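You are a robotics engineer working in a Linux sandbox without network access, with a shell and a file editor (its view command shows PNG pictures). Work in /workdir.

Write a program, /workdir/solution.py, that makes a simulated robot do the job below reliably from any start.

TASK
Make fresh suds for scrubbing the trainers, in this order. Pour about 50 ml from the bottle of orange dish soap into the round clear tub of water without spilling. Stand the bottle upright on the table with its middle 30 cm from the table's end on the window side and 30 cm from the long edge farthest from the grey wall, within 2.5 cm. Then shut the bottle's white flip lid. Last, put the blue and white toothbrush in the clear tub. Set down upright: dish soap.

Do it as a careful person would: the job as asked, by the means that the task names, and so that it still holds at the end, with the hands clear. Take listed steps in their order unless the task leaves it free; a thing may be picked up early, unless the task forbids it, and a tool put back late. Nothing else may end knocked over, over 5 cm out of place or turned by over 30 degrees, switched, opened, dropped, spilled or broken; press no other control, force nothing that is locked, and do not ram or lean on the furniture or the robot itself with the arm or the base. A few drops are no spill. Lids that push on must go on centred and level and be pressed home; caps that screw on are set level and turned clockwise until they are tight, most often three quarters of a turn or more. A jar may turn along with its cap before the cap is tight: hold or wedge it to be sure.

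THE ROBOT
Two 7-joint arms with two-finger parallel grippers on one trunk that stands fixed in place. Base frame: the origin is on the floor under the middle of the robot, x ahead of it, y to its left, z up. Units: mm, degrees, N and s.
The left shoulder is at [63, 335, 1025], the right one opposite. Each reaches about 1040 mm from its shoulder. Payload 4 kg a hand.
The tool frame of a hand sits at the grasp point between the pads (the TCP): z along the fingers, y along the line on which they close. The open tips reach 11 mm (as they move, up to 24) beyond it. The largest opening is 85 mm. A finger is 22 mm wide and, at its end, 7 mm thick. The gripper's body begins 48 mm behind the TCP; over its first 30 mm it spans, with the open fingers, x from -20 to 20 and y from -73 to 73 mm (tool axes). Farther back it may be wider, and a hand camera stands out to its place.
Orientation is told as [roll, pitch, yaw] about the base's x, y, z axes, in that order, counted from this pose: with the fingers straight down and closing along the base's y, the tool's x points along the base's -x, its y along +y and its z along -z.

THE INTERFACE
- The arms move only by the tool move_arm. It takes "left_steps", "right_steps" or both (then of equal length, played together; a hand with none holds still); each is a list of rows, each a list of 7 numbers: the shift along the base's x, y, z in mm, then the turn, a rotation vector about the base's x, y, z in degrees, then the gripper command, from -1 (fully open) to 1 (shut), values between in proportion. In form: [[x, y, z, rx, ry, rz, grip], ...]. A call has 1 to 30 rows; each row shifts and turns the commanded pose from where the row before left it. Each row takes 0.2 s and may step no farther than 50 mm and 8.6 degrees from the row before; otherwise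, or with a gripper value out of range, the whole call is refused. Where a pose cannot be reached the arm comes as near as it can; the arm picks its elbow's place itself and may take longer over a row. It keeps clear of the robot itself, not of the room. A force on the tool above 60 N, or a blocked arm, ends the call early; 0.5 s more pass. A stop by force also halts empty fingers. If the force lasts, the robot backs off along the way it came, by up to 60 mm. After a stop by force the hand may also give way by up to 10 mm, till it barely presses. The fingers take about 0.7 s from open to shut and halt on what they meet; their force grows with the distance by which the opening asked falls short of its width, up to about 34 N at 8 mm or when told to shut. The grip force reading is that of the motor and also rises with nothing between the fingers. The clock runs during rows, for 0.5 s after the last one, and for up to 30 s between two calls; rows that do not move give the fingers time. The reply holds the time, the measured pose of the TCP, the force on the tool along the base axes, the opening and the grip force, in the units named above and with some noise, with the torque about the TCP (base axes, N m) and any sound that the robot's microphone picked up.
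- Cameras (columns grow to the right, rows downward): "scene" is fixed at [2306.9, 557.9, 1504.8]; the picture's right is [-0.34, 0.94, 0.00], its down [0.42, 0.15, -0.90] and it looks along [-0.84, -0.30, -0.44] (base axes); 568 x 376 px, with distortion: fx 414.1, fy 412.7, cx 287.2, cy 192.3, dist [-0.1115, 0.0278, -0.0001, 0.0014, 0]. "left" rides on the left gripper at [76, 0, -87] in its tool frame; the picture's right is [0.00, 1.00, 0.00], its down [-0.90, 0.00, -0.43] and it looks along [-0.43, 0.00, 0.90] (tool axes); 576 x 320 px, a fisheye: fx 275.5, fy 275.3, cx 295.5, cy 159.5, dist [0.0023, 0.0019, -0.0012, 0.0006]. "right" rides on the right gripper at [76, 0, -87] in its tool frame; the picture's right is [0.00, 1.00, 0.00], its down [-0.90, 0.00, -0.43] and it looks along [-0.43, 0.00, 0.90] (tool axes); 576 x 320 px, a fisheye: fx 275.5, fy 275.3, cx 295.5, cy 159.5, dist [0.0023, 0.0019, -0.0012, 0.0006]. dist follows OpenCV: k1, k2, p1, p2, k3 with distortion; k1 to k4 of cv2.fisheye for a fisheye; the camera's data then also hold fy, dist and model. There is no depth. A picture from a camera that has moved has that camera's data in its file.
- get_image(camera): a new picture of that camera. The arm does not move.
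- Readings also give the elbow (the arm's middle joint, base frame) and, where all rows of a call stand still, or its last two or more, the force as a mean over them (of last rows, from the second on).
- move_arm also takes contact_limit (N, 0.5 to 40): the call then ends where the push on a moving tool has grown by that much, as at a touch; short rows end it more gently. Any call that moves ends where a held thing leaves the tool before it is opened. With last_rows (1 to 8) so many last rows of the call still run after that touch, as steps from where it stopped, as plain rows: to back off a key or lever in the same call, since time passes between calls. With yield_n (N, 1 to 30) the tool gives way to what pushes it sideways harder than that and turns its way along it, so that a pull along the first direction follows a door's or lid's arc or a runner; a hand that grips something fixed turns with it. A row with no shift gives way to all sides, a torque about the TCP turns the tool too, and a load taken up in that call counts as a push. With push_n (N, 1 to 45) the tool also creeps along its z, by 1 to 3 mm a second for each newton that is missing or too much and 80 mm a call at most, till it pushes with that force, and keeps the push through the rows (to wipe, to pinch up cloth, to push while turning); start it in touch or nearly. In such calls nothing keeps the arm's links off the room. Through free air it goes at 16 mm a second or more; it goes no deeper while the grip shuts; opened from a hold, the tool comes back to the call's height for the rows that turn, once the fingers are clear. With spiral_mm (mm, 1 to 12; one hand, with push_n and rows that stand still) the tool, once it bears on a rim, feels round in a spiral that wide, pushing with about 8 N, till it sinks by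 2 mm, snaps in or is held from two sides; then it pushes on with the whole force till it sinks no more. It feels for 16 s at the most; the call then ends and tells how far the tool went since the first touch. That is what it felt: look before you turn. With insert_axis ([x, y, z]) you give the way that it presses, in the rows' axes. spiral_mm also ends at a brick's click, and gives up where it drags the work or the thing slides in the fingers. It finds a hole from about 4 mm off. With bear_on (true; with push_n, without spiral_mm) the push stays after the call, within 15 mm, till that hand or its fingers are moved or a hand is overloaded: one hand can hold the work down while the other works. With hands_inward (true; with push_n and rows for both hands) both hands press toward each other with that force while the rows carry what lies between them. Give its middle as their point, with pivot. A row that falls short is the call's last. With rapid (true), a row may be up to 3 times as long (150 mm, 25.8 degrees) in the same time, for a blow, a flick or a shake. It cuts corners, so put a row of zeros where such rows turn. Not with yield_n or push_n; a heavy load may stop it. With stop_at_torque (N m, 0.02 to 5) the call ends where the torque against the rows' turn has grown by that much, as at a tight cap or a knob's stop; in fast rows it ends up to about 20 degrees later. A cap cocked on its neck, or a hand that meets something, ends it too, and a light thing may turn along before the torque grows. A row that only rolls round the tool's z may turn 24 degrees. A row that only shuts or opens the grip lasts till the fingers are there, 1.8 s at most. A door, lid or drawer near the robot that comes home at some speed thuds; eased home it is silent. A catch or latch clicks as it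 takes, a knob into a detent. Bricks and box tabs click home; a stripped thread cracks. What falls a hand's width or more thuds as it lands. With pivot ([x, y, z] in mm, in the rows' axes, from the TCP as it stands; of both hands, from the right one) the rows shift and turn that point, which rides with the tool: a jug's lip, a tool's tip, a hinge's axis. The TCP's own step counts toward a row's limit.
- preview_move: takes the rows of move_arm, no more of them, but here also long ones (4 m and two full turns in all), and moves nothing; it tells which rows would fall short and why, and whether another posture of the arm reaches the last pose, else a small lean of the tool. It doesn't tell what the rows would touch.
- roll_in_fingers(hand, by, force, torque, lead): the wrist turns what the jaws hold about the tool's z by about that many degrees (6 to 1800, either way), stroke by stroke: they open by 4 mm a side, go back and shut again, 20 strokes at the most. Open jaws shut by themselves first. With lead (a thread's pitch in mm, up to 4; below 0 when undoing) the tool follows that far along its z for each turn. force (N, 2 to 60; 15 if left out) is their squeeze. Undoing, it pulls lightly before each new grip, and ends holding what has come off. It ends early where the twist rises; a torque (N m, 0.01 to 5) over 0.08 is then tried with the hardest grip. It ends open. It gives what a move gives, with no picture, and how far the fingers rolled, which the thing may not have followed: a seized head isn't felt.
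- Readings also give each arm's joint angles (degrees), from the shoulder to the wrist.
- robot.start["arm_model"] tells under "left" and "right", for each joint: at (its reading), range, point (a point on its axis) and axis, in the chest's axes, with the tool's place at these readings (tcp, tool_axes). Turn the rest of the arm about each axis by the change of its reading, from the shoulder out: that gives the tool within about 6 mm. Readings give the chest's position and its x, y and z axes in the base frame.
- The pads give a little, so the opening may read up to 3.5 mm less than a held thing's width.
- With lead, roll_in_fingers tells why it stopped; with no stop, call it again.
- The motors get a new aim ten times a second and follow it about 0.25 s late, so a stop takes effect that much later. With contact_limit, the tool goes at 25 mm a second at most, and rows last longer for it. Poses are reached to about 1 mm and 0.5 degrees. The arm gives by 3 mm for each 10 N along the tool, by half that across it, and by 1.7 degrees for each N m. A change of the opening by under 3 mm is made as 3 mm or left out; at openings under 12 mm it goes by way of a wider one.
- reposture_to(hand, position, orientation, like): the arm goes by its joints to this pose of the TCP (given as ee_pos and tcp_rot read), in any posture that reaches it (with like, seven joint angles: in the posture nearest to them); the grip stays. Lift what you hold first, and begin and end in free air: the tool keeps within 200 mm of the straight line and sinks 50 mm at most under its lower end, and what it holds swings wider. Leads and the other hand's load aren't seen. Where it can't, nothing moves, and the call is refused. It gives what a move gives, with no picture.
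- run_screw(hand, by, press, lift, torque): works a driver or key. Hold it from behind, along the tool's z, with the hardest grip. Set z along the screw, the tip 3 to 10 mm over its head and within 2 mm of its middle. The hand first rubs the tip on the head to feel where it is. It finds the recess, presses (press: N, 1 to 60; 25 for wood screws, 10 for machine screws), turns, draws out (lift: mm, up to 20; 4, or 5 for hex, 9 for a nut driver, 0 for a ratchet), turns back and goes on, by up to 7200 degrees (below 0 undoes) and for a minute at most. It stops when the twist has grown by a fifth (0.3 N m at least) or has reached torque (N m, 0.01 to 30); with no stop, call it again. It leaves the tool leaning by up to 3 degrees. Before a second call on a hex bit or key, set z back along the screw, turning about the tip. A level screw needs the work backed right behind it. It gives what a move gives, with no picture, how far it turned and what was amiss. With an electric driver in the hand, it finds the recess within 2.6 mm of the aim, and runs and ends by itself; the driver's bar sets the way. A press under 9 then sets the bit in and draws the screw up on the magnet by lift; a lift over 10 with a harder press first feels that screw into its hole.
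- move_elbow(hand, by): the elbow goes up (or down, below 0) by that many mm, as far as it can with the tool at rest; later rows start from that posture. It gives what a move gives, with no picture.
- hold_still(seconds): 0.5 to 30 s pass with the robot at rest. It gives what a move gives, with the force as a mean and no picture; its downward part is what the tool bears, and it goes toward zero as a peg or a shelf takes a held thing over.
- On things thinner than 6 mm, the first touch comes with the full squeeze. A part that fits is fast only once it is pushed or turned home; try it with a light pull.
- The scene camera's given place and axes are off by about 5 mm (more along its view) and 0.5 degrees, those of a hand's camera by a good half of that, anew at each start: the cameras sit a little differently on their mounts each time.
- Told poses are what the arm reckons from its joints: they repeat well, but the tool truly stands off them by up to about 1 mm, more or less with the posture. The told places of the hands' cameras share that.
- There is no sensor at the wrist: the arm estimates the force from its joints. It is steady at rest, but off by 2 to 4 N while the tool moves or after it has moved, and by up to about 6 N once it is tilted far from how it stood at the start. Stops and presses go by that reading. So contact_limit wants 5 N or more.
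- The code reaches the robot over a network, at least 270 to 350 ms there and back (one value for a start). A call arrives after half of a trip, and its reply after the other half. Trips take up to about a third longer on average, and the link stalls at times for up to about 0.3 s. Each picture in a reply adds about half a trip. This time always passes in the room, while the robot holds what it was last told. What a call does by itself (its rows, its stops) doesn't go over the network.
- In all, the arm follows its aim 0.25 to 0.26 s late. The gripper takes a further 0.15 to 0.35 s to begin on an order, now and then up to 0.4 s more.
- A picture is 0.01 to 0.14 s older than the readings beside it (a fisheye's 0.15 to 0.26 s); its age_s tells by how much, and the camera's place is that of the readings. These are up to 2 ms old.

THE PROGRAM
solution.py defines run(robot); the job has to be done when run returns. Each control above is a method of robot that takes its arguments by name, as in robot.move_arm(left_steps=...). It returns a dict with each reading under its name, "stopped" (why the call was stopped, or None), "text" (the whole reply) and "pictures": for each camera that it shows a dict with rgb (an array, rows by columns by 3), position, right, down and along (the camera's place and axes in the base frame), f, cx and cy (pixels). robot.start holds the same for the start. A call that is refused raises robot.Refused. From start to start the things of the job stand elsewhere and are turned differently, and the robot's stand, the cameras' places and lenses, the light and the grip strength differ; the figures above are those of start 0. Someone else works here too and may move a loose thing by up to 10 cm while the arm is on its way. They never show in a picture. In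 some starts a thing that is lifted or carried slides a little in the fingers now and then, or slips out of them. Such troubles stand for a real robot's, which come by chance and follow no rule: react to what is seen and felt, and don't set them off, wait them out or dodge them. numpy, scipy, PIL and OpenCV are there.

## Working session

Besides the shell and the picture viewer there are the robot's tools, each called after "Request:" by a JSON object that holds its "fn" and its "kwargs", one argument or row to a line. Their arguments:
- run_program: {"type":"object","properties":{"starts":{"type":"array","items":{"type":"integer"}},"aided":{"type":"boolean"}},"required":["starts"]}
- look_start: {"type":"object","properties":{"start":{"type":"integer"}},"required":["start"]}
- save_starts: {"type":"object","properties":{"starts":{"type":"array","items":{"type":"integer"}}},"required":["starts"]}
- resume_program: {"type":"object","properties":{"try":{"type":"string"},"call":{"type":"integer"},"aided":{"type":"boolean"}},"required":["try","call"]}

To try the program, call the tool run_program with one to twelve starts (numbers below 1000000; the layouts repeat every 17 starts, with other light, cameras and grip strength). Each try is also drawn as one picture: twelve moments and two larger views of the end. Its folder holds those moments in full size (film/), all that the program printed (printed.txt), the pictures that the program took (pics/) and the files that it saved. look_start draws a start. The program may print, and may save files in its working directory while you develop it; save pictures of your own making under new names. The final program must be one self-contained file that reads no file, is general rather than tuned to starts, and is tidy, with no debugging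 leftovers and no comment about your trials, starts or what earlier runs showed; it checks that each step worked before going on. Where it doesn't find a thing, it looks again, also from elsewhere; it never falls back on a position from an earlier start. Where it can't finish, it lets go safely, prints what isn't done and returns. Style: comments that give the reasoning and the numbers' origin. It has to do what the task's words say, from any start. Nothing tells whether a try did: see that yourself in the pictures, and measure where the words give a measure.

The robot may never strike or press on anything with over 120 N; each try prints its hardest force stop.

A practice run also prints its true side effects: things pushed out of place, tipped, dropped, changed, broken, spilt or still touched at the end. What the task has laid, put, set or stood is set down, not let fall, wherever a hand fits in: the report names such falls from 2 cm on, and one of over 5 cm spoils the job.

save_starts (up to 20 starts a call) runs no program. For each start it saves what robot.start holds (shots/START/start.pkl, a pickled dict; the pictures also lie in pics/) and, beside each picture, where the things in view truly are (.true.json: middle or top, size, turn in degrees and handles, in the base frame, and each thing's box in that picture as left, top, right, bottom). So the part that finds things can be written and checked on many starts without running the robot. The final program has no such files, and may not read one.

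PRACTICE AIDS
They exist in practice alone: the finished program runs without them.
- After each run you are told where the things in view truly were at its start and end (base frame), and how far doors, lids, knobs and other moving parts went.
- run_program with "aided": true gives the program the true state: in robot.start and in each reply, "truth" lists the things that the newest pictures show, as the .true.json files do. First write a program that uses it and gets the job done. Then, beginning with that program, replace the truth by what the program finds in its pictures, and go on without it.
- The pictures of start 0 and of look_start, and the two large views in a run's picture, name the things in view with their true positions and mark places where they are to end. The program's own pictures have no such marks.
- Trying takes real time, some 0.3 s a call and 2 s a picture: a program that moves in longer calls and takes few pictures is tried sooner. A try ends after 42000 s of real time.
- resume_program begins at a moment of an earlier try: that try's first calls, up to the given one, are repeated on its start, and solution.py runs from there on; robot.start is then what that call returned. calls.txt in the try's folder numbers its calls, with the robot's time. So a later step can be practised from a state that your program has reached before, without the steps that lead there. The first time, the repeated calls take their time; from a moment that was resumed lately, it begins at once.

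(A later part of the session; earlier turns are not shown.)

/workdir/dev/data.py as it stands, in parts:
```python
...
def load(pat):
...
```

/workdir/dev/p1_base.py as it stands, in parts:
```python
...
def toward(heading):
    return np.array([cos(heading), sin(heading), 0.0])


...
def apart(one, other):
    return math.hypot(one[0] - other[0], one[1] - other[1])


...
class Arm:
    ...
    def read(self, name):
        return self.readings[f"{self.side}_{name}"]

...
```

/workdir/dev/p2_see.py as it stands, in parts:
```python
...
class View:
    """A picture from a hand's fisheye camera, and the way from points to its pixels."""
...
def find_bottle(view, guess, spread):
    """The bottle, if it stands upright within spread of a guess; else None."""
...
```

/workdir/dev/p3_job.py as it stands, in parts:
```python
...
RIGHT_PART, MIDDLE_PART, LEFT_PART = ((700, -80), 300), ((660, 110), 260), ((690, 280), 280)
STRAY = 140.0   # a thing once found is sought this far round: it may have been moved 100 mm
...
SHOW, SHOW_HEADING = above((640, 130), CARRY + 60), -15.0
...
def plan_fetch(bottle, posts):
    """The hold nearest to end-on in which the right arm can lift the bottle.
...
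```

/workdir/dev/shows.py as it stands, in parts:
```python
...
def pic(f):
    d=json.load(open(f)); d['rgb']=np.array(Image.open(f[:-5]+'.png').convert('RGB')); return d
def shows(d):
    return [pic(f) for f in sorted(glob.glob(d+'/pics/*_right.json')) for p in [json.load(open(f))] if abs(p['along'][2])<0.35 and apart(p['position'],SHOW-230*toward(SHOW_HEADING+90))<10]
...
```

```bash
cd /workdir; cat dev/p2_see.py; sed -n 236,256p dev/p3_job.py
```

```text
# ------------------------------------------------------------------ seeing
#
# Each thing is found by laying its known shape over a picture and seeking the
# place where the shape's outline meets the right steps in colour. A fit scores up
# to 1; it is believed above a mark midway between a thing's score and clutter's.

BLACK = 4.3   # the logarithm of a quarter of full brightness

Bottle = namedtuple("Bottle", "foot heading level")   # the heading of its long axis
Brush = namedtuple("Brush", "tip heading")            # it points with its head


class View:
    """A picture from a hand's fisheye camera, and the way from points to its pixels."""

    def __init__(self, picture):
        self.eye = np.array(picture["position"], float)
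        self.axes = np.array([picture["right"], picture["down"], picture["along"]], float)
        self.focal = np.array([picture["f"], picture["fy"]])
        self.centre = np.array([picture["cx"], picture["cy"]])
        self.bend = [*picture["dist"][::-1], 1.0]
        # Logarithms turn shade, exposure and colour cast into offsets, which drop
        # out of a step; the 8 keeps the grain of dark parts small.
        rgb = cv2.GaussianBlur(np.asarray(picture["rgb"], np.float32), (0, 0), 0.6)
        self.colour = np.log(rgb + 8)
        red, green, blue = self.colour.transpose(2, 0, 1)
        self.light = (red + green + blue) / 3
        self.warm = red - blue
        self.green = green - (red + blue) / 2
        # Orange has its green midway between its red and blue. The yellow tub, the
        # green tray and the red pot are warm too, but far from that.
        off_hue = np.maximum(abs(self.green - 0.02) - 0.05, 0)
        self.orange = np.clip(self.warm - 4 * off_hue, -0.1, 0.7) * (self.light > BLACK)
        # Held up before the wall, the soap may be as dark as a finger, but it is
        # the only warm thing there that isn't green or yellow.
        self.amber = np.clip(self.warm - 3 * np.maximum(self.green - 0.2, 0), -0.2, 0.9)
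        # Likewise the toothbrush is cold without being green like the basin on the floor.
        self.blue = np.clip(-self.warm - 2 * np.maximum(self.green - 0.2, 0), -0.1, 1.0)

    def pixels(self, spots):
        seen = (np.asarray(spots) - self.eye) @ self.axes.T
        aside = np.hypot(seen[..., 0], seen[..., 1]) + 1e-9
        angle = np.arctan2(aside, seen[..., 2])
        scale = angle * np.polyval(self.bend, angle ** 2) / aside
        return self.centre + self.focal * seen[..., :2] * scale[..., None]

    def at(self, image, spots):
        """An image's values where points show in it; NaN outside the picture."""
        pixels = self.pixels(spots).astype(np.float32)
        values = cv2.remap(image, pixels.reshape(-1, *pixels.shape[-2:]), None, cv2.INTER_LINEAR,
                           borderValue=(np.nan,) * 3)
        return values.reshape(pixels.shape[:-1] + image.shape[2:])

    def mean(self, image, spots):
        return np.nan_to_num(self.at(image, spots)).mean(axis=-1)

    def step(self, image, inner, outer, plain):
        """How plainly an image falls across an outline, from -1 to 1.

        Of a colour image, any change counts. No point counts for much more than a
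        plain step, so that a long faint edge beats a short strong one.
        """
        fall = np.nan_to_num(self.at(image, inner) - self.at(image, outer))
        if image.ndim == 3:
            fall = np.linalg.norm(fall, axis=-1)
        return np.tanh(fall / plain).mean(axis=-1)


def placed(x, y, heading, ahead, left, z):
    """Points given ahead of and to the left of a place that faces along a heading."""
    return np.stack(np.broadcast_arrays(x + ahead * cos(heading) - left * sin(heading),
                                        y + ahead * sin(heading) + left * cos(heading), z), axis=-1)


def circle(count):
    return np.arange(count) * 360.0 / count


def both_sides(count):
    return np.resize([1.0, -1.0], count)


def best_fit(score, guess, spread, rounds=14):
    """The parameters within guess +- spread that score best, and that score.

    A cloud of candidates is scored at once. The best of them breed the next cloud
    by steps as large as their own differences, so it shrinks as they come to agree.
    """
    random = np.random.default_rng(0)
    guess, spread = np.asarray(guess, float), np.asarray(spread, float)
    cloud = guess + spread * random.uniform(-1, 1, (5000, len(guess)))
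    for _ in range(rounds):
        scores = score(*cloud.T[..., None])
        best = cloud[np.argsort(-scores)[:40]]
        parent, one, other = best[random.integers(len(best), size=(3, 300))]
        brood = parent + (one - other) * random.uniform(0.1, 0.7, (300, 1))
        cloud = np.vstack([best, np.clip(brood, guess - spread, guess + spread)])
    return best[0], float(scores.max())


def find_goal(view):
    """Where the bottle is to stand, or None.

    The window is behind the robot and the grey wall on its left, so the measures
    count from the table's near right corner. There the brown floor is warmer than
    the lilac cloth along both edges.
    """
    along = np.linspace(10, 280, 28)

    def score(x, y, heading):
        spot = partial(placed, x, y, heading, z=TABLE)
        return np.mean([view.step(view.warm, floor, cloth, 0.1) for gap in (3, 10, 25)
                        for floor, cloth in ((spot(along, -gap), spot(along, gap)),
                                             (spot(-gap, along), spot(gap, along)))], axis=0)

    corner, fit = best_fit(score, [520, -500, 0], [220, 250, 12])
    return placed(*corner, FROM_EDGES, FROM_EDGES, TABLE) if fit > 0.62 else None


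def bottle_outline(view, x, y, heading, level):
    """How well a bottle that stands there and is filled so far fits a picture."""
    eye = placed(0, 0, -heading, view.eye[0] - x, view.eye[1] - y, 0)
    along = np.linspace(-0.95, 0.95, 12)

    def edge(image, plain, oval, part, low, high=None):
        # An oval's sides show where the lines of sight graze it.
        ahead, left = eye[..., 0] / oval[0], eye[..., 1] / oval[1]
        graze = np.degrees(np.arccos(1 / np.hypot(ahead, left).clip(1)))
        turn, upward = {"near": (graze * along, -1), "far": (180 + (180 - graze) * along, 1),
                        "sides": (graze * both_sides(len(along)), 0)}[part]
        angle = np.degrees(np.arctan2(left, ahead)) + turn
        height = low if high is None else low + (high - low) * (along + 1) / 2

        def rim(out):
            return placed(x, y, heading, (oval[0] + out) * cos(angle),
                          (oval[1] + out) * sin(angle), TABLE + height + upward * out)

        return sum(view.step(image, rim(-gap), rim(gap), plain) for gap in (1.2, 3.5)) / 2

    # The soap's surface is the plainest part, but could lie anywhere along the line
    # of sight; the foot and the cap, whose heights are known, fix the distance.
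    wall, cap = np.array([BOTTLE_LONG, BOTTLE_SHORT]), (CAP_RADIUS, CAP_RADIUS)
    return (0.25 * edge(view.orange, 0.25, wall - WALL, "far", level)
            + 0.15 * edge(view.colour, 0.2, wall - WALL, "near", level)
            + 0.15 * edge(view.orange, 0.2, wall - WALL, "sides", SOAP_FLOOR, level)
            + 0.15 * edge(view.colour, 0.2, wall, "sides", level, SHOULDER)
            + 0.15 * edge(view.colour, 0.2, wall - WALL, "near", WALL)
            + 0.10 * edge(view.colour, 0.3, cap, "near", CAP_FOOT)
            + 0.05 * edge(view.colour, 0.3, cap, "sides", CAP_FOOT, HINGE_UP))


def find_bottle(view, guess, spread):
    """The bottle, if it stands upright within spread of a guess; else None."""
    def orange_patch(x, y):
        ring = partial(placed, x, y, circle(18), left=0, z=TABLE + 60)
        return view.step(view.orange, ring(15), ring(70), 0.4)

    near, _ = best_fit(orange_patch, guess[:2], [spread, spread], rounds=3)
    (x, y, heading, level), fit = best_fit(partial(bottle_outline, view),
                                           [*near, 0, 105], [40, 40, 100, 65])
    return Bottle(above((x, y)), heading, level) if fit > 0.56 else None


def find_lid(view, bottle):
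    """The heading from the lid's hinge across the cap, and how far the lid stands open."""
    def score(front, x, y, angle):
        def ring(radius):
            out = HINGE_OUT + radius * cos(circle(24))
            return placed(x, y, front, out * cos(angle) - LID_THICKNESS * sin(angle) - HINGE_OUT,
                          radius * sin(circle(24)),
                          TABLE + HINGE_UP + out * sin(angle) + LID_THICKNESS * cos(angle))

        rim = sum(view.step(view.colour, ring(CAP_RADIUS - gap), ring(CAP_RADIUS + gap), 0.2)
                  for gap in (1.0, 2.5)) / 2
        tint = np.ptp(view.at(view.colour, ring(CAP_RADIUS / 2)), axis=-1)   # white has none
        return rim - 2 * np.nan_to_num(tint, nan=1).mean(axis=-1)

    fits = {front: best_fit(partial(score, front), [*bottle.foot[:2], 75], [4, 4, 75], rounds=6)
            for front in (bottle.heading, bottle.heading + 180)}
    front = max(fits, key=lambda heading: fits[heading][1])
    return front, fits[front][0][2]


def find_tub(view, guess, spread):
    """The middle of the clear tub's foot, or None.

    Its rim is paler and less blue than the cloth, and has no colour of its own. What
    it holds is darker than its wall, with soap in it or without.
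    """
    def score(x, y):
        def ring(radius, height):
            return placed(x, y, circle(36), radius, 0, TABLE + height)

        rim, cloth = ring(TUB_RIM + 1, TUB_HEIGHT), ring(TUB_RIM + 9, TUB_HEIGHT)
        wall, water = ring(TUB_FLOOR + 14, 25), ring(TUB_FLOOR, 25)
        steps = (view.step(view.light, rim, cloth, 0.1) + view.step(view.warm, rim, cloth, 0.05)
                 + view.step(view.light, wall, water, 0.1))
        return steps / 3 - view.mean(abs(view.green), rim)

    place, fit = best_fit(score, guess[:2], [spread, spread], rounds=8)
    return above(place) if fit > 0.38 else None


def find_sprayer(views, guess, spread):
    """The sprayer as posts (x, y, radius, height) to keep clear of, or None.

    Its black head is a bar 98 mm long on a collar. One picture leaves the height of
    a black patch open, so a point counts only if it is black in every view.
    """
    def score(x, y, heading):
        def black(ahead, left, height):
            spots = placed(x, y, heading, ahead, left, TABLE + height)
            light = np.max([view.at(view.light, spots) for view in views], axis=0)
            return np.nan_to_num((BLACK + 0.3 - light) / 0.5).clip(0, 1).mean(axis=-1)

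        return (0.7 * black(np.linspace(-40, 40, 12), 3 * both_sides(12), SPRAYER_TOP - 13)
                + 0.3 * black(0, 0, np.linspace(180, 205, 4))
                - black(62 * cos(circle(18)), 20 * sin(circle(18)), SPRAYER_TOP - 7))

    (x, y, heading), fit = best_fit(score, [*guess[:2], 0], [spread, spread, 100])
    head = [(*placed(x, y, heading, ahead, 0, 0)[:2], 16, SPRAYER_TOP) for ahead in (-35, 0, 35)]
    # The body, 34 mm in radius, stands 8 mm toward one of the head's ends.
    return [(x, y, 42, 160), *head] if fit > 0.6 else None


def find_brush(view, guess, spread, height=BRUSH_RADIUS, slope=0.0):
    """The toothbrush, with the middle of its handle that high and its head down a slope."""
    def blue_patch(x, y):
        return view.mean(view.blue, placed(x, y, circle(12), 7 + 3 * both_sides(12), 0,
                                           TABLE + height))

    patch, _ = best_fit(blue_patch, guess[:2], [spread, spread], rounds=4)

    def line(heading, along, aside, ahead, left=0):
        return placed(*patch, heading, along + ahead * cos(slope), aside + left,
                      TABLE + height - ahead * sin(slope))

    def score(*place):
        # From the handle's middle: blue to 57 mm either way, a white inlay toward
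        # the tail, and the white neck from 57 to 97 mm toward the head.
        spots = partial(line, *place)
        handle, side = np.linspace(-50, 50, 12), both_sides(12)
        neck, thumb, inlay = 77 + handle / 3, 30 + handle / 3, -17 + handle / 3
        return (2 * view.step(view.blue, spots(handle, 4 * side), spots(handle, 12 * side), 0.5)
                + 2 * view.step(view.blue, spots(handle), spots(handle, 25 * side), 0.5)
                + view.step(view.blue, spots(52 * side), spots(62 * side), 0.5)
                + view.step(view.light, spots(neck), spots(neck, 9 * side), 0.2)
                + view.step(view.blue, spots(thumb), spots(inlay), 0.3)) / 7

    # One end at a time, since the handle alone fits nearly as well the wrong way round.
    (heading, _, _), _ = best_fit(score, [0, 0, 0], [200, 60, 12], rounds=6)
    place, fit = max((best_fit(score, [heading + turn, 0, 0], [15, 60, 12], rounds=10)
                      for turn in (0, 180)), key=lambda found: found[1])
    return Brush(line(*place, BRUSH_BLUE), place[0]) if fit > 0.45 else None


def lace_beside(view, brush, from_tip):
    """The share of the fingers' ground beside the toothbrush that is not bare cloth."""
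    def ground(along, aside):
        ahead, left = np.meshgrid(-along, np.r_[aside, -aside])
        return view.at(view.warm, placed(*brush.tip[:2], brush.heading, ahead, left, TABLE + 2))

    # The beige lace is warmer than the cloth, which is most of what lies around.
    cloth = np.nanpercentile(ground(np.arange(0, BRUSH_LENGTH, 4), np.arange(15, 60, 4)), 35)
    under = ground(from_tip + np.arange(-15, 16, 2), np.arange(10, 27, 2))
    return float(np.mean(under > cloth + 0.12))


def find_held_bottle(view, place, heading):
    """The foot, lean and level of a bottle held near a place, or None.

    Its right side faces the camera. It can slide and lean between the pads, but only
    across the line of sight, so the soap's outline tells all three.
    """
    long, short = BOTTLE_LONG - WALL, BOTTLE_SHORT - WALL
    shares = np.linspace(0.15, 0.95, 16)
    round_front = np.linspace(25, 155, 16)
    free_end = np.linspace(20, 45, 16)   # the part of the oval beyond the fingertips

    def score(ahead, up, lean, level):
        def spot(along, aside, height):
            return placed(*place[:2], heading, ahead + along * cos(lean) + height * sin(lean),
                          aside, place[2] + up + height * cos(lean) - along * sin(lean))

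        def far_side(out):
            return spot(long + out, 0, level * shares)

        def near_side(out):   # the hand hides what is higher
            return spot(-long - out, 0, 60 * shares)

        def floor(out):
            return spot(long * cos(round_front), -short * sin(round_front), SOAP_FLOOR - out)

        def surface(out):
            # Seen from below, the soap ends at the surface's near rim; else at its far rim.
            rim = np.sign(view.eye[2] - place[2] - up - level) * short * sin(free_end)
            along = long * cos(free_end)
            return spot(along, rim, level + along * np.tan(np.radians(lean)) + out)

        # The wide gaps lead the search to the outline, the narrow one fixes it.
        return sum(weight * view.step(view.amber, edge(-gap), edge(gap), 0.6)
                   for weight, edge in ((0.3, far_side), (0.1, near_side), (0.3, floor), (0.3, surface))
                   for gap in (1.0, 2.0, 8.0)) / 3

    rough, _ = best_fit(score, [0, -25, 0, 100], [35, 60, 15, 55])
    (ahead, up, lean, level), fit = best_fit(score, rough, [3, 3, 3, 4], rounds=10)
    foot = placed(*place[:2], heading, ahead, 0, place[2] + up)
    return (foot, lean, level) if fit > 0.3 else None
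            if self.posts:
                break
        # Level hands want the wrists turned over, which keeps them off their limits.
        left.reposture(self.left_waiting(), like=[0, 30, 0, 110, 90, -75, -40])
        right.reposture(Pose(above((700, -200), 410), pointing(30, GRIP_DIP)),
                        like=[0, 50, 0, 100, 0, -60, 0])

    @staticmethod
    def left_waiting():
        return Pose(MEETING + (0, 200, 130), pointing(-70, GRIP_DIP))

    def look_at_bottle(self):
        """Find the standing bottle near where it was, and return the view of it.

        From above and aslant, the oval shows its heading and the lid its side.
        """
        for _ in range(3):
            foot, axis = self.bottle.foot, facing_away(self.bottle.heading)
            heading = min(axis - 45 if axis > 20 else axis + 45, 60)
            lookouts = [looking(foot - back * toward(heading + turn) + UP * high, foot + UP * 110)
                        for turn, back, high in ((0, 200, 400), (-25, 230, 430), (0, 280, 500))]
```

```bash
cd /workdir; for f in tail_dry.py tail_pour.py tail_log.py tail_spy.py tail_fault.py t16.py shows.py d.sh env.py; do echo "=== $f"; cat dev/$f; done; ls runs; ls runs/019* | head -30
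```

```text
=== tail_dry.py


# ---- DEV ONLY: no tilt
_tipped=tipped
def tipped(tub,heading,hold,tilt):
    p=_tipped(tub,heading,hold,0 if tilt!=95 else 95)
    return p if tilt in(0,95) else shifted(p,UP*60)
def _pulse(self,tip,*a): say('PULSE',a); self.fake=15
Job.pulse=_pulse
_measure=Job.measure
def _m(self,settle):
    l=_measure(self,1); say('LEVEL',l,self.holds[self.left]); return l-getattr(self,'fake',0)
Job.measure=_m
=== tail_pour.py


# ---- DEV ONLY: pictures round the pulse
_pulse0=Job.pulse
def _pl(self,tip,*a):
    say('PULSE',a,self.holds[self.left]); _pulse0(self,tip,*a); TAG[0]='afterpulse'; self.right.look()
Job.pulse=_pl
_measure0=Job.measure
def _ms(self,settle):
    if settle>5:
        l=_measure0(self,8); say('LEVEL8',l); l=_measure0(self,5); say('LEVEL17',l); settle=5
    l=_measure0(self,settle); say('LEVEL',l,self.holds[self.left]); return l
Job.measure=_ms
=== tail_log.py


# ---- DEV ONLY: log finders
def _wrapf(n):
    f=globals()[n]
    def g(*a,**k):
        _LAST[0]=[]; r=f(*a,**k); say('   >',n,str(r if n!='plan_brush' else (r.pick.at,r.put.at,r.pick.axes[:,2],r.put.axes[:,2],a[3])).replace('\n','').replace('np.float64','').replace('array',''),'fit',_LAST[0]); return r
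    globals()[n]=g
_LAST=[[]]; _bf=best_fit
def best_fit(*a,**k):
    r=_bf(*a,**k); _LAST[0].append(round(r[1],2)); return r
np.set_printoptions(precision=1,suppress=True,legacy='1.25')
for _n in('find_goal','find_bottle','find_lid','find_tub','find_sprayer','find_brush','find_held_bottle','plan_fetch','plan_pour','plan_pulse','plan_brush'): _wrapf(_n)
=== tail_spy.py


# ---- DEV ONLY
import pickle as _pk, time
def say(*a):
    with open('dbg.txt','a') as f: print(*a,file=f)
TAG=['']
class Spy:
    def __init__(s,robot):
        s.r=robot; s.start=robot.start; s.Refused=robot.Refused; s.log=[]; s.t0=time.time(); s.last=robot.start; s.truth={}; s.n=0
        s.note(robot.start)
        for c,p in robot.start['pictures'].items(): s.log.append(dict(tag='start',cam=c,pic=p,truth=robot.start.get('truth'),state=s.state()))
    def state(s): return {k:v for k,v in s.last.items() if k not in('pictures','text','arm_model','truth')}
    def note(s,r):
        t=r.get('truth') or []
        for x in (t['things'] if isinstance(t,dict) else t): s.truth[x['name']]=x
    def __getattr__(s,name):
        def f(**k):
            import inspect
            who='/'.join(x.function for x in reversed(inspect.stack(0)[2:7]) if x.function not in('run','<module>','call','play','<lambda>','_run'))
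            try: r=getattr(s.r,name)(**k)
            except s.Refused as e: say('REFUSED',name,e); raise
            s.n+=1; s.note(r)
            if 'left_ee_pos' in r: s.last=r
            if name=='get_image':
                s.log.append(dict(tag=TAG[0] or who,cam=k['camera'],pic=r['pictures'][k['camera']],truth=r.get('truth'),state=s.state())); TAG[0]=''
                say(f"#{s.n} [{time.time()-s.t0:.0f}] PIC {len(s.log)-1} {k['camera']} {s.log[-1]['tag']}")
            else:
                h='left' if 'left_steps' in k or k.get('hand')=='left' else 'right'
                extra=[l for l in r['text'].splitlines() if any(w in l.lower() for w in('sound','click','thud','short','hear'))]
                say(f"#{s.n} [{time.time()-s.t0:.0f}] t={r.get('time')} {who} {name if name!='move_arm' else len(k[h+'_steps'])} {h} p={r.get(h+'_ee_pos')} F={r.get(h+'_force')} {r.get(h+'_mean force') or ''} w={r.get(h+'_width')} q={np.round(r.get(h+'_joint angles',[])).astype(int).tolist()} el={np.round(r.get(h+'_elbow',[])).astype(int).tolist()} {r['stopped'] or ''} {extra or ''}")
            return r
        return f
    def save(s): _pk.dump(s.log,open('log.pkl','wb'))
_run=run
def run(robot):
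    global SPY
    SPY=Spy(robot)
    try: _run(SPY)
    except Exception:
        import traceback; say(traceback.format_exc()); print(traceback.format_exc()[-600:])
    finally: SPY.save()
=== tail_fault.py


# ---- DEV ONLY: faults in the program's own estimates
_F={418:'survey',382:'look',438:'pulse',419:'tub',377:'place',344:'near',354:'back'}
_FAULT=[None]; _USED=set()
def _once(name,key=None):
    if _FAULT[0]==name and (key or name) not in _USED:
        _USED.add(key or name); say('FAULT',name,key); return True
_init=Job.__init__
def _i(self,robot):
    _init(self,robot); _FAULT[0]=_F.get(round(robot.start['left_ee_pos'][0]-0.01)); print('FAULT',_FAULT[0])
Job.__init__=_i
_survey=Job.survey
def _s(self):
    _survey(self)
    if _once('survey'):
        self.bottle=self.bottle._replace(foot=self.bottle.foot+(70,-70,0)); self.tub=self.tub+(-70,70,0)
Job.survey=_s
_lab=Job.look_at_bottle
def _l(self):
    v=_lab(self)
    if _once('look'): self.bottle=self.bottle._replace(foot=self.bottle.foot+(-40,50,0))
    if _once('near'): self.bottle=self.bottle._replace(foot=self.bottle.foot+90*toward(plan_fetch(self.bottle,self.posts)[0]+plan_fetch(self.bottle,self.posts)[1].askew))
    return v
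Job.look_at_bottle=_l
_pb=plan_brush
def plan_brush(brush,tub,posts,laces):
    if _once('look','brush'): brush=brush._replace(tip=brush.tip+(-30,40,0))
    return _pb(brush,tub,posts,laces)
_search=Job.search
def _se(self,arm,what,finder,lookouts):
    r=_search(self,arm,what,finder,lookouts)
    if what=='the tub' and arm is self.left and self.poured and _once('tub'): r=r+(-50,50,0)
    return r
Job.search=_se
_p2=Job.pulse
def _pu(self,*a):
    if _once('pulse'): raise Trouble('forced')
    return _p2(self,*a)
Job.pulse=_pu
_sd=Job.set_down
def _d(self,arm,place):
    if _once('place'): place=place+(-25,-20,0)
    return _sd(self,arm,place)
Job.set_down=_d
_tb=Job.take_bottle_back
def _t(self):
    if _FAULT[0]=='back': raise Trouble('forced')
    return _tb(self)
Job.take_bottle_back=_t
=== t16.py
exec(open('dev/shows.py').read())
from multiprocessing import Pool
import pickle
_bf=best_fit; FITS=[]
def best_fit(*a,**k):
    r=_bf(*a,**k); FITS.append(round(r[1],2)); return r
def direct(v):
    s=.25; A=np.arange(-70,70,s); H=np.arange(165,-95,-s)
    w=np.nan_to_num(rect(v,v.amber,(-70,70),(-95,165),s)); th=0.5*(np.percentile(w,88)+0.03)
    n,lab,st,_=cv2.connectedComponentsWithStats((w>th).astype(np.uint8)); m=lab==1+st[1:,4].argmax()
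    rows=np.where(m.sum(1)>20)[0]; r=np.arange(rows[0]+30,rows[-1]-100)
    right=np.array([A[np.where(m[i])[0][-1]] for i in r]); k,b=np.polyfit(H[r],right,1)
    ez=v.eye[2]-SHOW[2]; D=apart(v.eye,SHOW)
    bot=H[rows[-1]]; cols=np.where(abs(A-(b+k*bot-41))<8)[0]; bot=np.mean([H[np.where(m[:,c])[0][-1]] for c in cols])
    top=H[rows[0]]; cols=np.where(abs(A-(b+k*top-9))<4)[0]; top=np.median([H[np.where(m[:,c])[0][0]] for c in cols])
    zb=ez+(bot-ez)*(D-25.5)/D; zt=ez+(top-ez)*(D-np.sign(top-ez)*16)/D
    return np.degrees(np.arctan(k)),(zt-zb)*np.hypot(1,k)+SOAP_FLOOR
def f(x):
    n,k,p=x; v=View(p); t=time.process_time(); r=find_held_bottle(v,SHOW,SHOW_HEADING); t=time.process_time()-t
    return n,k,r,FITS[-1],direct(v),t,v.eye[2]
if __name__=='__main__':
    R=Pool(4).map(f,ALL); pickle.dump(R,open('dev/held.pkl','wb'))
    d=np.array([(r[2][2]-r[4][1],r[2][1]-r[4][0]) for r in R if r[2]]); print('none',sum(r[2] is None for r in R),'level diff',d[:,0].mean(),d[:,0].std(),'lean diff',d[:,1].mean(),d[:,1].std(),'fit',min(r[3] for r in R),'cpu',np.mean([r[5] for r in R]))
    for r in R:
        if r[2] and abs(r[2][2]-r[4][1]-d[:,0].mean())>1: print(r[0],r[1],'fit %.1f direct %.1f low %.0f lean %.1f %.1f'%(r[2][2],r[4][1],SHOW[2]-r[2][0][2],r[2][1],r[4][0]))
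    by={}
    for r in R: by.setdefault(r[0],[]).append(r)
    print('dry repeat',[round(v[1][2][2]-v[0][2][2],1) for n,v in by.items() if n[:3] in('014','017') and len(v)>1])
    for n,v in by.items():
        if n[:3] in('015','018','019','020','021'): print(n,' '.join('%.1f'%r[2][2] for r in v),'| ml %.0f (direct %.0f)'%((v[0][2][2]-v[-1][2][2])*ML_PER_MM,(v[0][4][1]-v[-1][4][1])*ML_PER_MM),'low',[round(SHOW[2]-r[2][0][2]) for r in v])
=== shows.py
exec(open('dev/env.py').read())
from PIL import Image
import os
def pic(f):
    d=json.load(open(f)); d['rgb']=np.array(Image.open(f[:-5]+'.png').convert('RGB')); return d
def shows(d):
    return [pic(f) for f in sorted(glob.glob(d+'/pics/*_right.json')) for p in [json.load(open(f))] if abs(p['along'][2])<0.35 and apart(p['position'],SHOW-230*toward(SHOW_HEADING+90))<10]
ALL=[(os.path.basename(d).replace('_start','/'),k,p) for d in sorted(glob.glob('runs/01[4-9]*')+glob.glob('runs/02*')) for k,p in enumerate(shows(d))]
def rect(v,img,a=(-60,60),h=(-55,145),s=1.0):
    A,H=np.meshgrid(np.arange(a[0],a[1],s),np.arange(h[1],h[0],-s))
    return v.at(img,placed(*SHOW[:2],SHOW_HEADING,A,0,SHOW[2]+H))
=== d.sh
#!/bin/sh
# usage: d.sh RUN grep-from-pattern nlines
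sed "s/_run_code\///; s/ F=/ F/; s/, /,/g; s/the force on the tool changed.*/CONTACT/; s/; the commanded pose.*//; s/'name': //; s/stopped in row/ST/; s/ el=\[[^]]*\]//" runs/$1/dbg.txt | sed -n "/$2/,\$p" | cut -c1-170 | head -${3:-30}
=== env.py
import sys,time; sys.path.insert(0,'dev')
from data import *
exec(open('dev/p1_base.py').read()+open('dev/p2_see.py').read()+open('dev/p3_job.py').read())
np.set_printoptions(precision=2,suppress=True,linewidth=200)
002_start1
003_start12
004_start1
005_start1
006_start12
007_start12
008_start3
009_start3
010_start3
011_start0
011_start1
011_start14
011_start2
011_start4
011_start9
012_start0
012_start2
012_start3
012_start9
013_start18
013_start21
013_start22
013_start23
013_start25
013_start27
013_start28
013_start29
013_start30
013_start31
013_start32
013_start33
014_start27
014_start28
014_start33
014_start34
014_start36
014_start37
014_start46
014_start9
015_start0
015_start18
015_start3
015_start31
015_start33
015_start9
017_start1
017_start10
017_start11
017_start2
017_start4
017_start5
017_start6
017_start8
018_start102
018_start103
018_start104
018_start105
018_start106
018_start107
018_start108
018_start110
019_start111
019_start112
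019_start113
019_start114
019_start115
019_start116
019_start117
019_start118
019_start119
019_start120
019_start121
019_start122
runs/019_start111:
calls.txt
film
film.png
pics
printed.txt
solution.py

runs/019_start112:
calls.txt
film
film.png
pics
printed.txt
solution.py

runs/019_start113:
calls.txt
film
film.png
pics
printed.txt
solution.py

runs/019_start114:
calls.txt
film
film.png
pics
printed.txt
```

```bash
cd /workdir; sed -n 270,300p dev/p3_job.py; time python3 dev/t16.py
```

```text
        return 2 * BOTTLE_SHORT - 6 < arm.read("width") < 2 * BOTTLE_LONG - 2

    def let_go(self, arm):
        """Open, and draw the fingers back until they are clear of the bottle."""
        arm.grip(OPEN)
        self.holds.pop(arm, None)
        arm.move(backed(arm.pose, 100), speed=100)

    def fetch_bottle(self):
        """Take the bottle in the right hand and lift it over the other things."""
        arm = self.right
        self.look_at_bottle()
        foot = self.bottle.foot
        heading, hold = plan_fetch(self.bottle, self.posts)
        grasp = holding(foot, heading, hold)
        arm.move(shifted(backed(grasp, 90), UP * 10))
        # A last look from here tells whether it is still there, and is truer sideways.
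        seen = find_bottle(arm.look(), foot, 30)
        sideways = grasp.axes[:, 1]
        if seen is None or apart(seen.foot, foot) > 30 or abs((seen.foot - foot) @ sideways) > 12:
            arm.move(shifted(arm.pose, UP * 130))
            raise Trouble("the bottle is no longer where it was")
        grasp = shifted(grasp, sideways * ((seen.foot - foot) @ sideways))
        try:
            arm.move(backed(grasp, 70), grasp, speed=70)
            width = arm.grip(SHUT)
            if not self.has_bottle(arm):
                raise Trouble(f"the fingers closed to {width:.0f} mm, not on the bottle")
            arm.move(shifted(grasp, UP * 100), speed=120)
        except Trouble:
            if self.has_bottle(arm):
none 0 level diff -0.4133962036296258 0.3852557577916904 lean diff -1.3816002153688574 0.4279190509597899 fit 0.43 cpu 0.537666677468085
019/116 0 fit 112.6 direct 115.3 low 42 lean -1.1 0.3
019/121 0 fit 112.3 direct 114.7 low 42 lean -2.0 -0.1
dry repeat [np.float64(0.5), np.float64(-0.1), np.float64(-0.2), np.float64(-0.1), np.float64(0.4), np.float64(-0.7), np.float64(0.4), np.float64(0.6), np.float64(0.1), np.float64(0.2), np.float64(0.9), np.float64(-0.0), np.float64(0.1), np.float64(-0.1), np.float64(0.4)]
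015/0 94.1 82.1 82.3 81.9 79.6 79.0 79.4 | ml 48 (direct 49) low [4, 0, 0, 0, 1, 0, 1]
015/18 114.1 102.2 101.6 102.1 99.8 100.1 99.8 | ml 47 (direct 47) low [-2, 1, -1, 1, 0, 0, 0]
015/3 122.1 112.1 112.3 111.6 108.1 108.5 108.1 | ml 46 (direct 47) low [0, 14, 0, -1, 9, 0, -1]
015/31 115.8 104.6 105.5 104.8 101.4 101.8 101.3 | ml 48 (direct 47) low [6, -1, 0, 0, 0, 0, 0]
015/33 95.4 79.8 79.7 79.7 | ml 52 (direct 51) low [4, 4, 0, 0]
015/9 107.3 95.5 96.1 95.7 92.5 92.5 92.6 | ml 48 (direct 49) low [2, 12, 0, 0, 5, 0, 0]
018/102 116.2 109.4 102.0 | ml 47 (direct 47) low [0, 1, 0]
018/103 113.4 102.0 100.1 98.4 | ml 49 (direct 50) low [7, 20, 25, 3]
018/104 117.1 106.5 100.1 | ml 56 (direct 56) low [11, 2, 18]
018/105 114.2 103.6 99.5 | ml 48 (direct 48) low [7, 3, 13]
018/106 90.0 74.4 | ml 51 (direct 50) low [-3, 0]
018/107 94.5 85.6 76.5 | ml 59 (direct 59) low [-1, 0, 0]
018/108 103.9 95.2 88.7 | ml 50 (direct 50) low [1, 0, 0]
018/110 94.3 78.6 | ml 52 (direct 51) low [-2, 0]
019/111 111.2 104.1 100.3 97.2 95.5 | ml 52 (direct 52) low [-1, 1, 0, 10, 3]
019/112 117.6 110.7 104.8 102.9 | ml 48 (direct 47) low [7, 1, 11, 13]
019/113 97.8 84.5 81.5 | ml 53 (direct 51) low [0, 2, 9]
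019/114 90.1 79.3 75.2 | ml 49 (direct 48) low [0, 0, 0]
019/115 118.4 112.0 105.0 103.0 | ml 51 (direct 52) low [0, 1, 8, 0]
019/116 112.6 107.8 102.2 100.2 97.9 | ml 48 (direct 55) low [42, 1, 12, 13, 5]
019/117 98.1 87.1 83.1 | ml 49 (direct 51) low [1, 0, 0]
019/118 90.6 84.9 80.3 76.4 74.8 | ml 52 (direct 51) low [36, 8, 6, 0, 11]
019/119 113.0 105.6 100.4 98.5 | ml 48 (direct 49) low [0, 1, 0, 0]
019/120 101.1 91.6 76.6 | ml 81 (direct 83) low [4, 7, 22]
019/121 112.3 109.9 104.2 101.1 98.4 | ml 46 (direct 50) low [42, 5, 13, 10, 14]
019/122 110.2 103.1 99.2 95.5 | ml 48 (direct 48) low [1, -1, 0, 0]
real	0m45.168s
user	1m25.276s
sys	0m2.234s
```

```bash
cd /workdir; cat runs/019_start116/calls.txt | cut -c1-200 | head -60; cat runs/019_start116/printed.txt; cat dev/t11.py
```

```text
1 2.8 s move_arm
2 5.8 s move_arm
3 8.6 s move_arm
4 8.9 s get_image
5 9.6 s get_image
6 12.6 s move_arm
7 12.9 s get_image
8 13.5 s get_image
9 14.0 s get_image
10 22.9 s reposture_to
11 23.9 s move_arm
12 30.8 s reposture_to
13 31.8 s move_arm
14 34.3 s move_arm
15 34.6 s get_image
16 37.8 s move_arm
17 38.1 s get_image
18 41.2 s move_arm
19 43.5 s move_arm
20 45.6 s move_arm
21 47.8 s move_arm
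22 50.2 s move_arm
23 52.4 s move_arm
24 54.9 s move_arm
25 57.0 s move_arm
26 58.4 s move_arm
27 60.6 s move_arm
28 64.7 s move_arm
29 67.0 s move_arm
30 68.8 s hold_still
31 69.0 s get_image
32 72.2 s move_arm
33 76.6 s move_arm
34 78.8 s move_arm
35 79.1 s get_image
36 82.0 s move_arm
37 84.3 s hold_still
38 87.3 s move_arm
39 89.6 s hold_still
40 94.6 s move_arm
41 96.8 s move_arm
42 99.8 s move_arm
43 108.5 s hold_still
44 108.9 s get_image
45 112.2 s move_arm
46 116.8 s move_arm
47 119.0 s move_arm
48 119.4 s get_image
49 122.2 s move_arm
50 124.5 s hold_still
51 126.9 s move_arm
52 129.2 s hold_still
53 134.3 s move_arm
54 136.6 s move_arm
55 139.4 s move_arm
56 148.2 s hold_still
57 148.5 s get_image
58 151.8 s move_arm
59 156.4 s move_arm
60 158.6 s move_arm
The level has sunk by 14.6 mm: 48 ml are poured.
Done: pouring the soap.
Done: standing the bottle.
Done: shutting the lid.
Done: putting the toothbrush in the tub.
exec(open('dev/env.py').read())
import os,re
from PIL import Image
from multiprocessing import Pool
def pic(f):
    d=json.load(open(f)); d['rgb']=np.array(Image.open(f[:-5]+'.png').convert('RGB')); return d
def one(d):
    out=[os.path.basename(d)]
    calls=[l.split() for l in open(d+'/calls.txt') if re.match(r'\d+ [\d.]+ s',l)]
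    T=[float(c[1]) for c in calls]; N=[c[3] for c in calls]
    dur=[T[i]-T[i-1] for i in range(1,len(N)-1) if N[i]=='move_arm' and N[i-1]=='hold_still' and N[i+1]=='hold_still']
    waits=[T[i]-T[i-1] for i in range(1,len(N)) if N[i]=='hold_still']
    L=[]
    for f in sorted(glob.glob(d+'/pics/*_right.json')):
        p=json.load(open(f))
        if abs(p['along'][2])<0.35 and apart(p['position'],SHOW-230*toward(SHOW_HEADING+90))<10:
            r=find_held_bottle(View(pic(f)),SHOW,SHOW_HEADING); L.append(r)
    poured=0
    for k in range(len(L)-1):
        a=min(50-poured,37.5); on,bey,rows=plan_pulse(L[k][2],a); got=(L[k][2]-L[k+1][2])*ML_PER_MM; poured+=got
        out.append('| lvl %.0f aim %.1f got %.1f (%.2f) bey %.1f rows %d extra %.1fs slide %.0f'%(L[k][2],a,got,got/a,bey,rows,dur[k]-(rows+5)*.2-.5-(min(waits)-2),SHOW[2]-L[k+1][0][2]))
    return ' '.join(out)
if __name__=='__main__':
    for r in Pool(4).map(one,sorted(glob.glob('runs/'+sys.argv[1]))): print(r)
```

```bash
cd /workdir; cat > dev/t17.py <<'EOF'
exec(open('dev/shows.py').read())
import pickle
from multiprocessing import Pool
R=pickle.load(open('dev/held.pkl','rb'))
first={}
for r in R: first.setdefault(r[0],r)
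def one(d):
    n=os.path.basename(d).replace('_start','/')
    if n not in first: return None
    fs=sorted(glob.glob(d+'/pics/*_right.json'))
    P=[json.load(open(f)) for f in fs]
    # survey picture, then the oblique look
    k=[i for i,p in enumerate(P) if p['along'][2]<-0.99][0]
    b=find_bottle(View(pic(fs[k])),*RIGHT_PART)
    if b is None: return n,'no'
    out=[b.level]
    for f,p in list(zip(fs,P))[k+1:]:
        if abs(p['along'][2])<0.35 and apart(p['position'],SHOW-230*toward(SHOW_HEADING+90))<10: break
        if p['along'][2]<-0.99: continue
        c=find_bottle(View(pic(f)),b.foot,STRAY if len(out)==1 else 30)
        if c is None: out.append(np.nan); continue
        if len(out)==1: b=c
        out.append(c.level)
    h,hold=plan_fetch(b,[])
    r=first[n]
    return '%s lay %d foot %s head %.0f askew %d low %.0f lean %.1f held %.1f standing %s'%(n,int(n[4:])%17,b.foot[:2].round(),h,hold.askew,SHOW[2]-r[2][0][2],r[2][1],r[4][1],np.round(np.array(out)-r[4][1],1))
if __name__=='__main__':
    for r in Pool(4).map(one,sorted(glob.glob('runs/01[4-9]*'))):
        if r: print(r)
EOF
time python3 dev/t17.py
```

```text
014/27 lay 10 foot [782. -72.] head 116 askew -30 low 9 lean -3.5 held 109.8 standing [-2.6 -0.4  1.9]
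014/28 lay 11 foot [600. -19.] head 111 askew 0 low 5 lean 0.4 held 111.0 standing [-70.1  -2.1   3.4]
014/33 lay 16 foot [657. -76.] head 108 askew -4 low 3 lean -2.0 held 95.4 standing [-4.7 -3.7 -2. ]
014/34 lay 0 foot [613. -33.] head 111 askew 0 low 1 lean -2.4 held 96.7 standing [-2.4 -0.1 -1.6]
014/36 lay 2 foot [655.  94.] head 109 askew -4 low 5 lean 1.5 held 115.9 standing [-3.1 -1.8  4. ]
014/37 lay 3 foot [631.  27.] head 109 askew 0 low 4 lean -0.5 held 114.1 standing [-4.7 -0.6 -1.2]
014/46 lay 12 foot [ 608. -115.] head 111 askew 0 low 4 lean -0.8 held 89.0 standing [ 2.6 -0.9  1.5]
014/9 lay 9 foot [601.  75.] head 111 askew 0 low -1 lean -0.7 held 107.6 standing [-4.3 -2.7  4.4]
015/0 lay 0 foot [607. -36.] head 108 askew 0 low 4 lean -0.9 held 94.2 standing [-3.6 -5.1 -1.7]
015/18 lay 1 foot [ 797. -107.] head 112 askew -30 low -2 lean -1.0 held 114.6 standing [-0.3 -0.5  2.5]
015/3 lay 3 foot [632.  24.] head 113 askew -4 low 0 lean -1.6 held 122.6 standing [-1.4 -2.1 -2.5]
015/31 lay 14 foot [703. -82.] head 109 askew -12 low 6 lean -0.0 held 116.1 standing [-0.3 -3.7 -1.7]
015/33 lay 16 foot [657. -76.] head 109 askew -6 low 4 lean -1.2 held 95.5 standing [-5.9 -2.8 -2.1]
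015/9 lay 9 foot [601.  76.] head 110 askew 0 low 2 lean -1.5 held 108.0 standing [-4.1 -5.   3.6]
017/1 lay 1 foot [ 794. -103.] head 109 askew -26 low -0 lean -1.0 held 90.1 standing [ 1.6 -1.1 -0.8 -0.9]
017/10 lay 10 foot [784. -80.] head 112 askew -28 low 8 lean -0.7 held 121.9 standing [-1.7 -1.4 -0.3]
017/11 lay 11 foot [599. -13.] head 111 askew 0 low 33 lean 1.4 held 105.2 standing [-6.8 -1.6  3.5]
017/2 lay 2 foot [650.  92.] head 109 askew -2 low 0 lean -0.8 held 100.7 standing [-5.8 -5.2  nan -3.4 -5.   1.4]
017/4 lay 4 foot [ 790. -157.] head 111 askew -30 low -1 lean -0.5 held 119.7 standing [1.1 0.1 4. ]
017/5 lay 5 foot [786. -98.] head 114 askew -30 low 12 lean -1.2 held 121.7 standing [-1.3 -0.9 -0.9]
017/6 lay 6 foot [640.   7.] head 113 askew -4 low 2 lean -0.2 held 100.6 standing [-3.2  0.3 -3.9]
017/8 lay 8 foot [644. -44.] head 110 askew -4 low 8 lean -0.7 held 100.7 standing [-3.6  0.9  0.3 -0.1  2.9  0.3 -1.8]
018/102 lay 0 foot [613. -31.] head 111 askew 0 low -0 lean 0.1 held 116.9 standing [ 6.9 -1.3  2.3]
018/103 lay 1 foot [ 795. -110.] head 111 askew -30 low 7 lean -2.3 held 113.9 standing [3.  0.2 3.3]
018/104 lay 2 foot [650.  89.] head 108 askew -2 low 11 lean -3.4 held 117.9 standing [-4.2 -3.2  0.5]
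018/105 lay 3 foot [635.  26.] head 111 askew -2 low 7 lean -0.0 held 114.3 standing [-5.1 -1.5 -3.2]
('018/106', 'no')
018/107 lay 5 foot [790. -93.] head 112 askew -28 low -1 lean -1.8 held 95.1 standing [-0.1 -0.6 -1.9]
018/108 lay 6 foot [643.   8.] head 111 askew -4 low 1 lean -1.7 held 104.4 standing [-1.2 -2.   2.5]
018/110 lay 8 foot [641. -38.] head 112 askew -4 low -2 lean -1.5 held 94.8 standing [ 2.3 -0.1 -2.9]
019/111 lay 9 foot [600.  78.] head 111 askew 0 low -1 lean -0.4 held 111.9 standing [-5.1 -2.3 -0.6]
019/112 lay 10 foot [781. -78.] head 110 askew -24 low 7 lean -4.5 held 117.6 standing [-2.2 -0.7  0.1  1.3  1.1]
019/113 lay 11 foot [600. -16.] head 110 askew 0 low 0 lean -1.9 held 97.9 standing [-8.5 -1.   4.5]
019/114 lay 12 foot [ 607. -116.] head 110 askew 0 low 0 lean -1.0 held 90.3 standing [ 2.9 -1.2  1.2]
019/115 lay 13 foot [ 795. -136.] head 107 askew -26 low 0 lean -1.7 held 118.5 standing [2.  0.1 5.9]
019/116 lay 14 foot [704. -75.] head 109 askew -12 low 42 lean -1.1 held 115.3 standing [ 3.2 -0.8  4. ]
019/117 lay 15 foot [ 792. -127.] head 114 askew -32 low 1 lean -0.8 held 98.9 standing [ 0.6 -0.3 -0.9]
019/118 lay 16 foot [665. -72.] head 109 askew -6 low 36 lean -0.8 held 90.9 standing [2.2 1.4 6.4]
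019/119 lay 0 foot [613. -33.] head 111 askew 0 low -0 lean -2.0 held 113.4 standing [-3.  -1.1 -1.4]
019/120 lay 1 foot [ 796. -112.] head 107 askew -26 low 4 lean 0.8 held 101.6 standing [ 0.1 -2.7  1.6]
019/121 lay 2 foot [653.  91.] head 109 askew -4 low 42 lean -2.0 held 114.7 standing [-2.1  1.   3.1]
019/122 lay 3 foot [633.  27.] head 109 askew 0 low 1 lean -0.5 held 110.9 standing [ 4.1 -2.   2.1]
real	0m31.612s
user	0m57.405s
sys	0m3.347s
```

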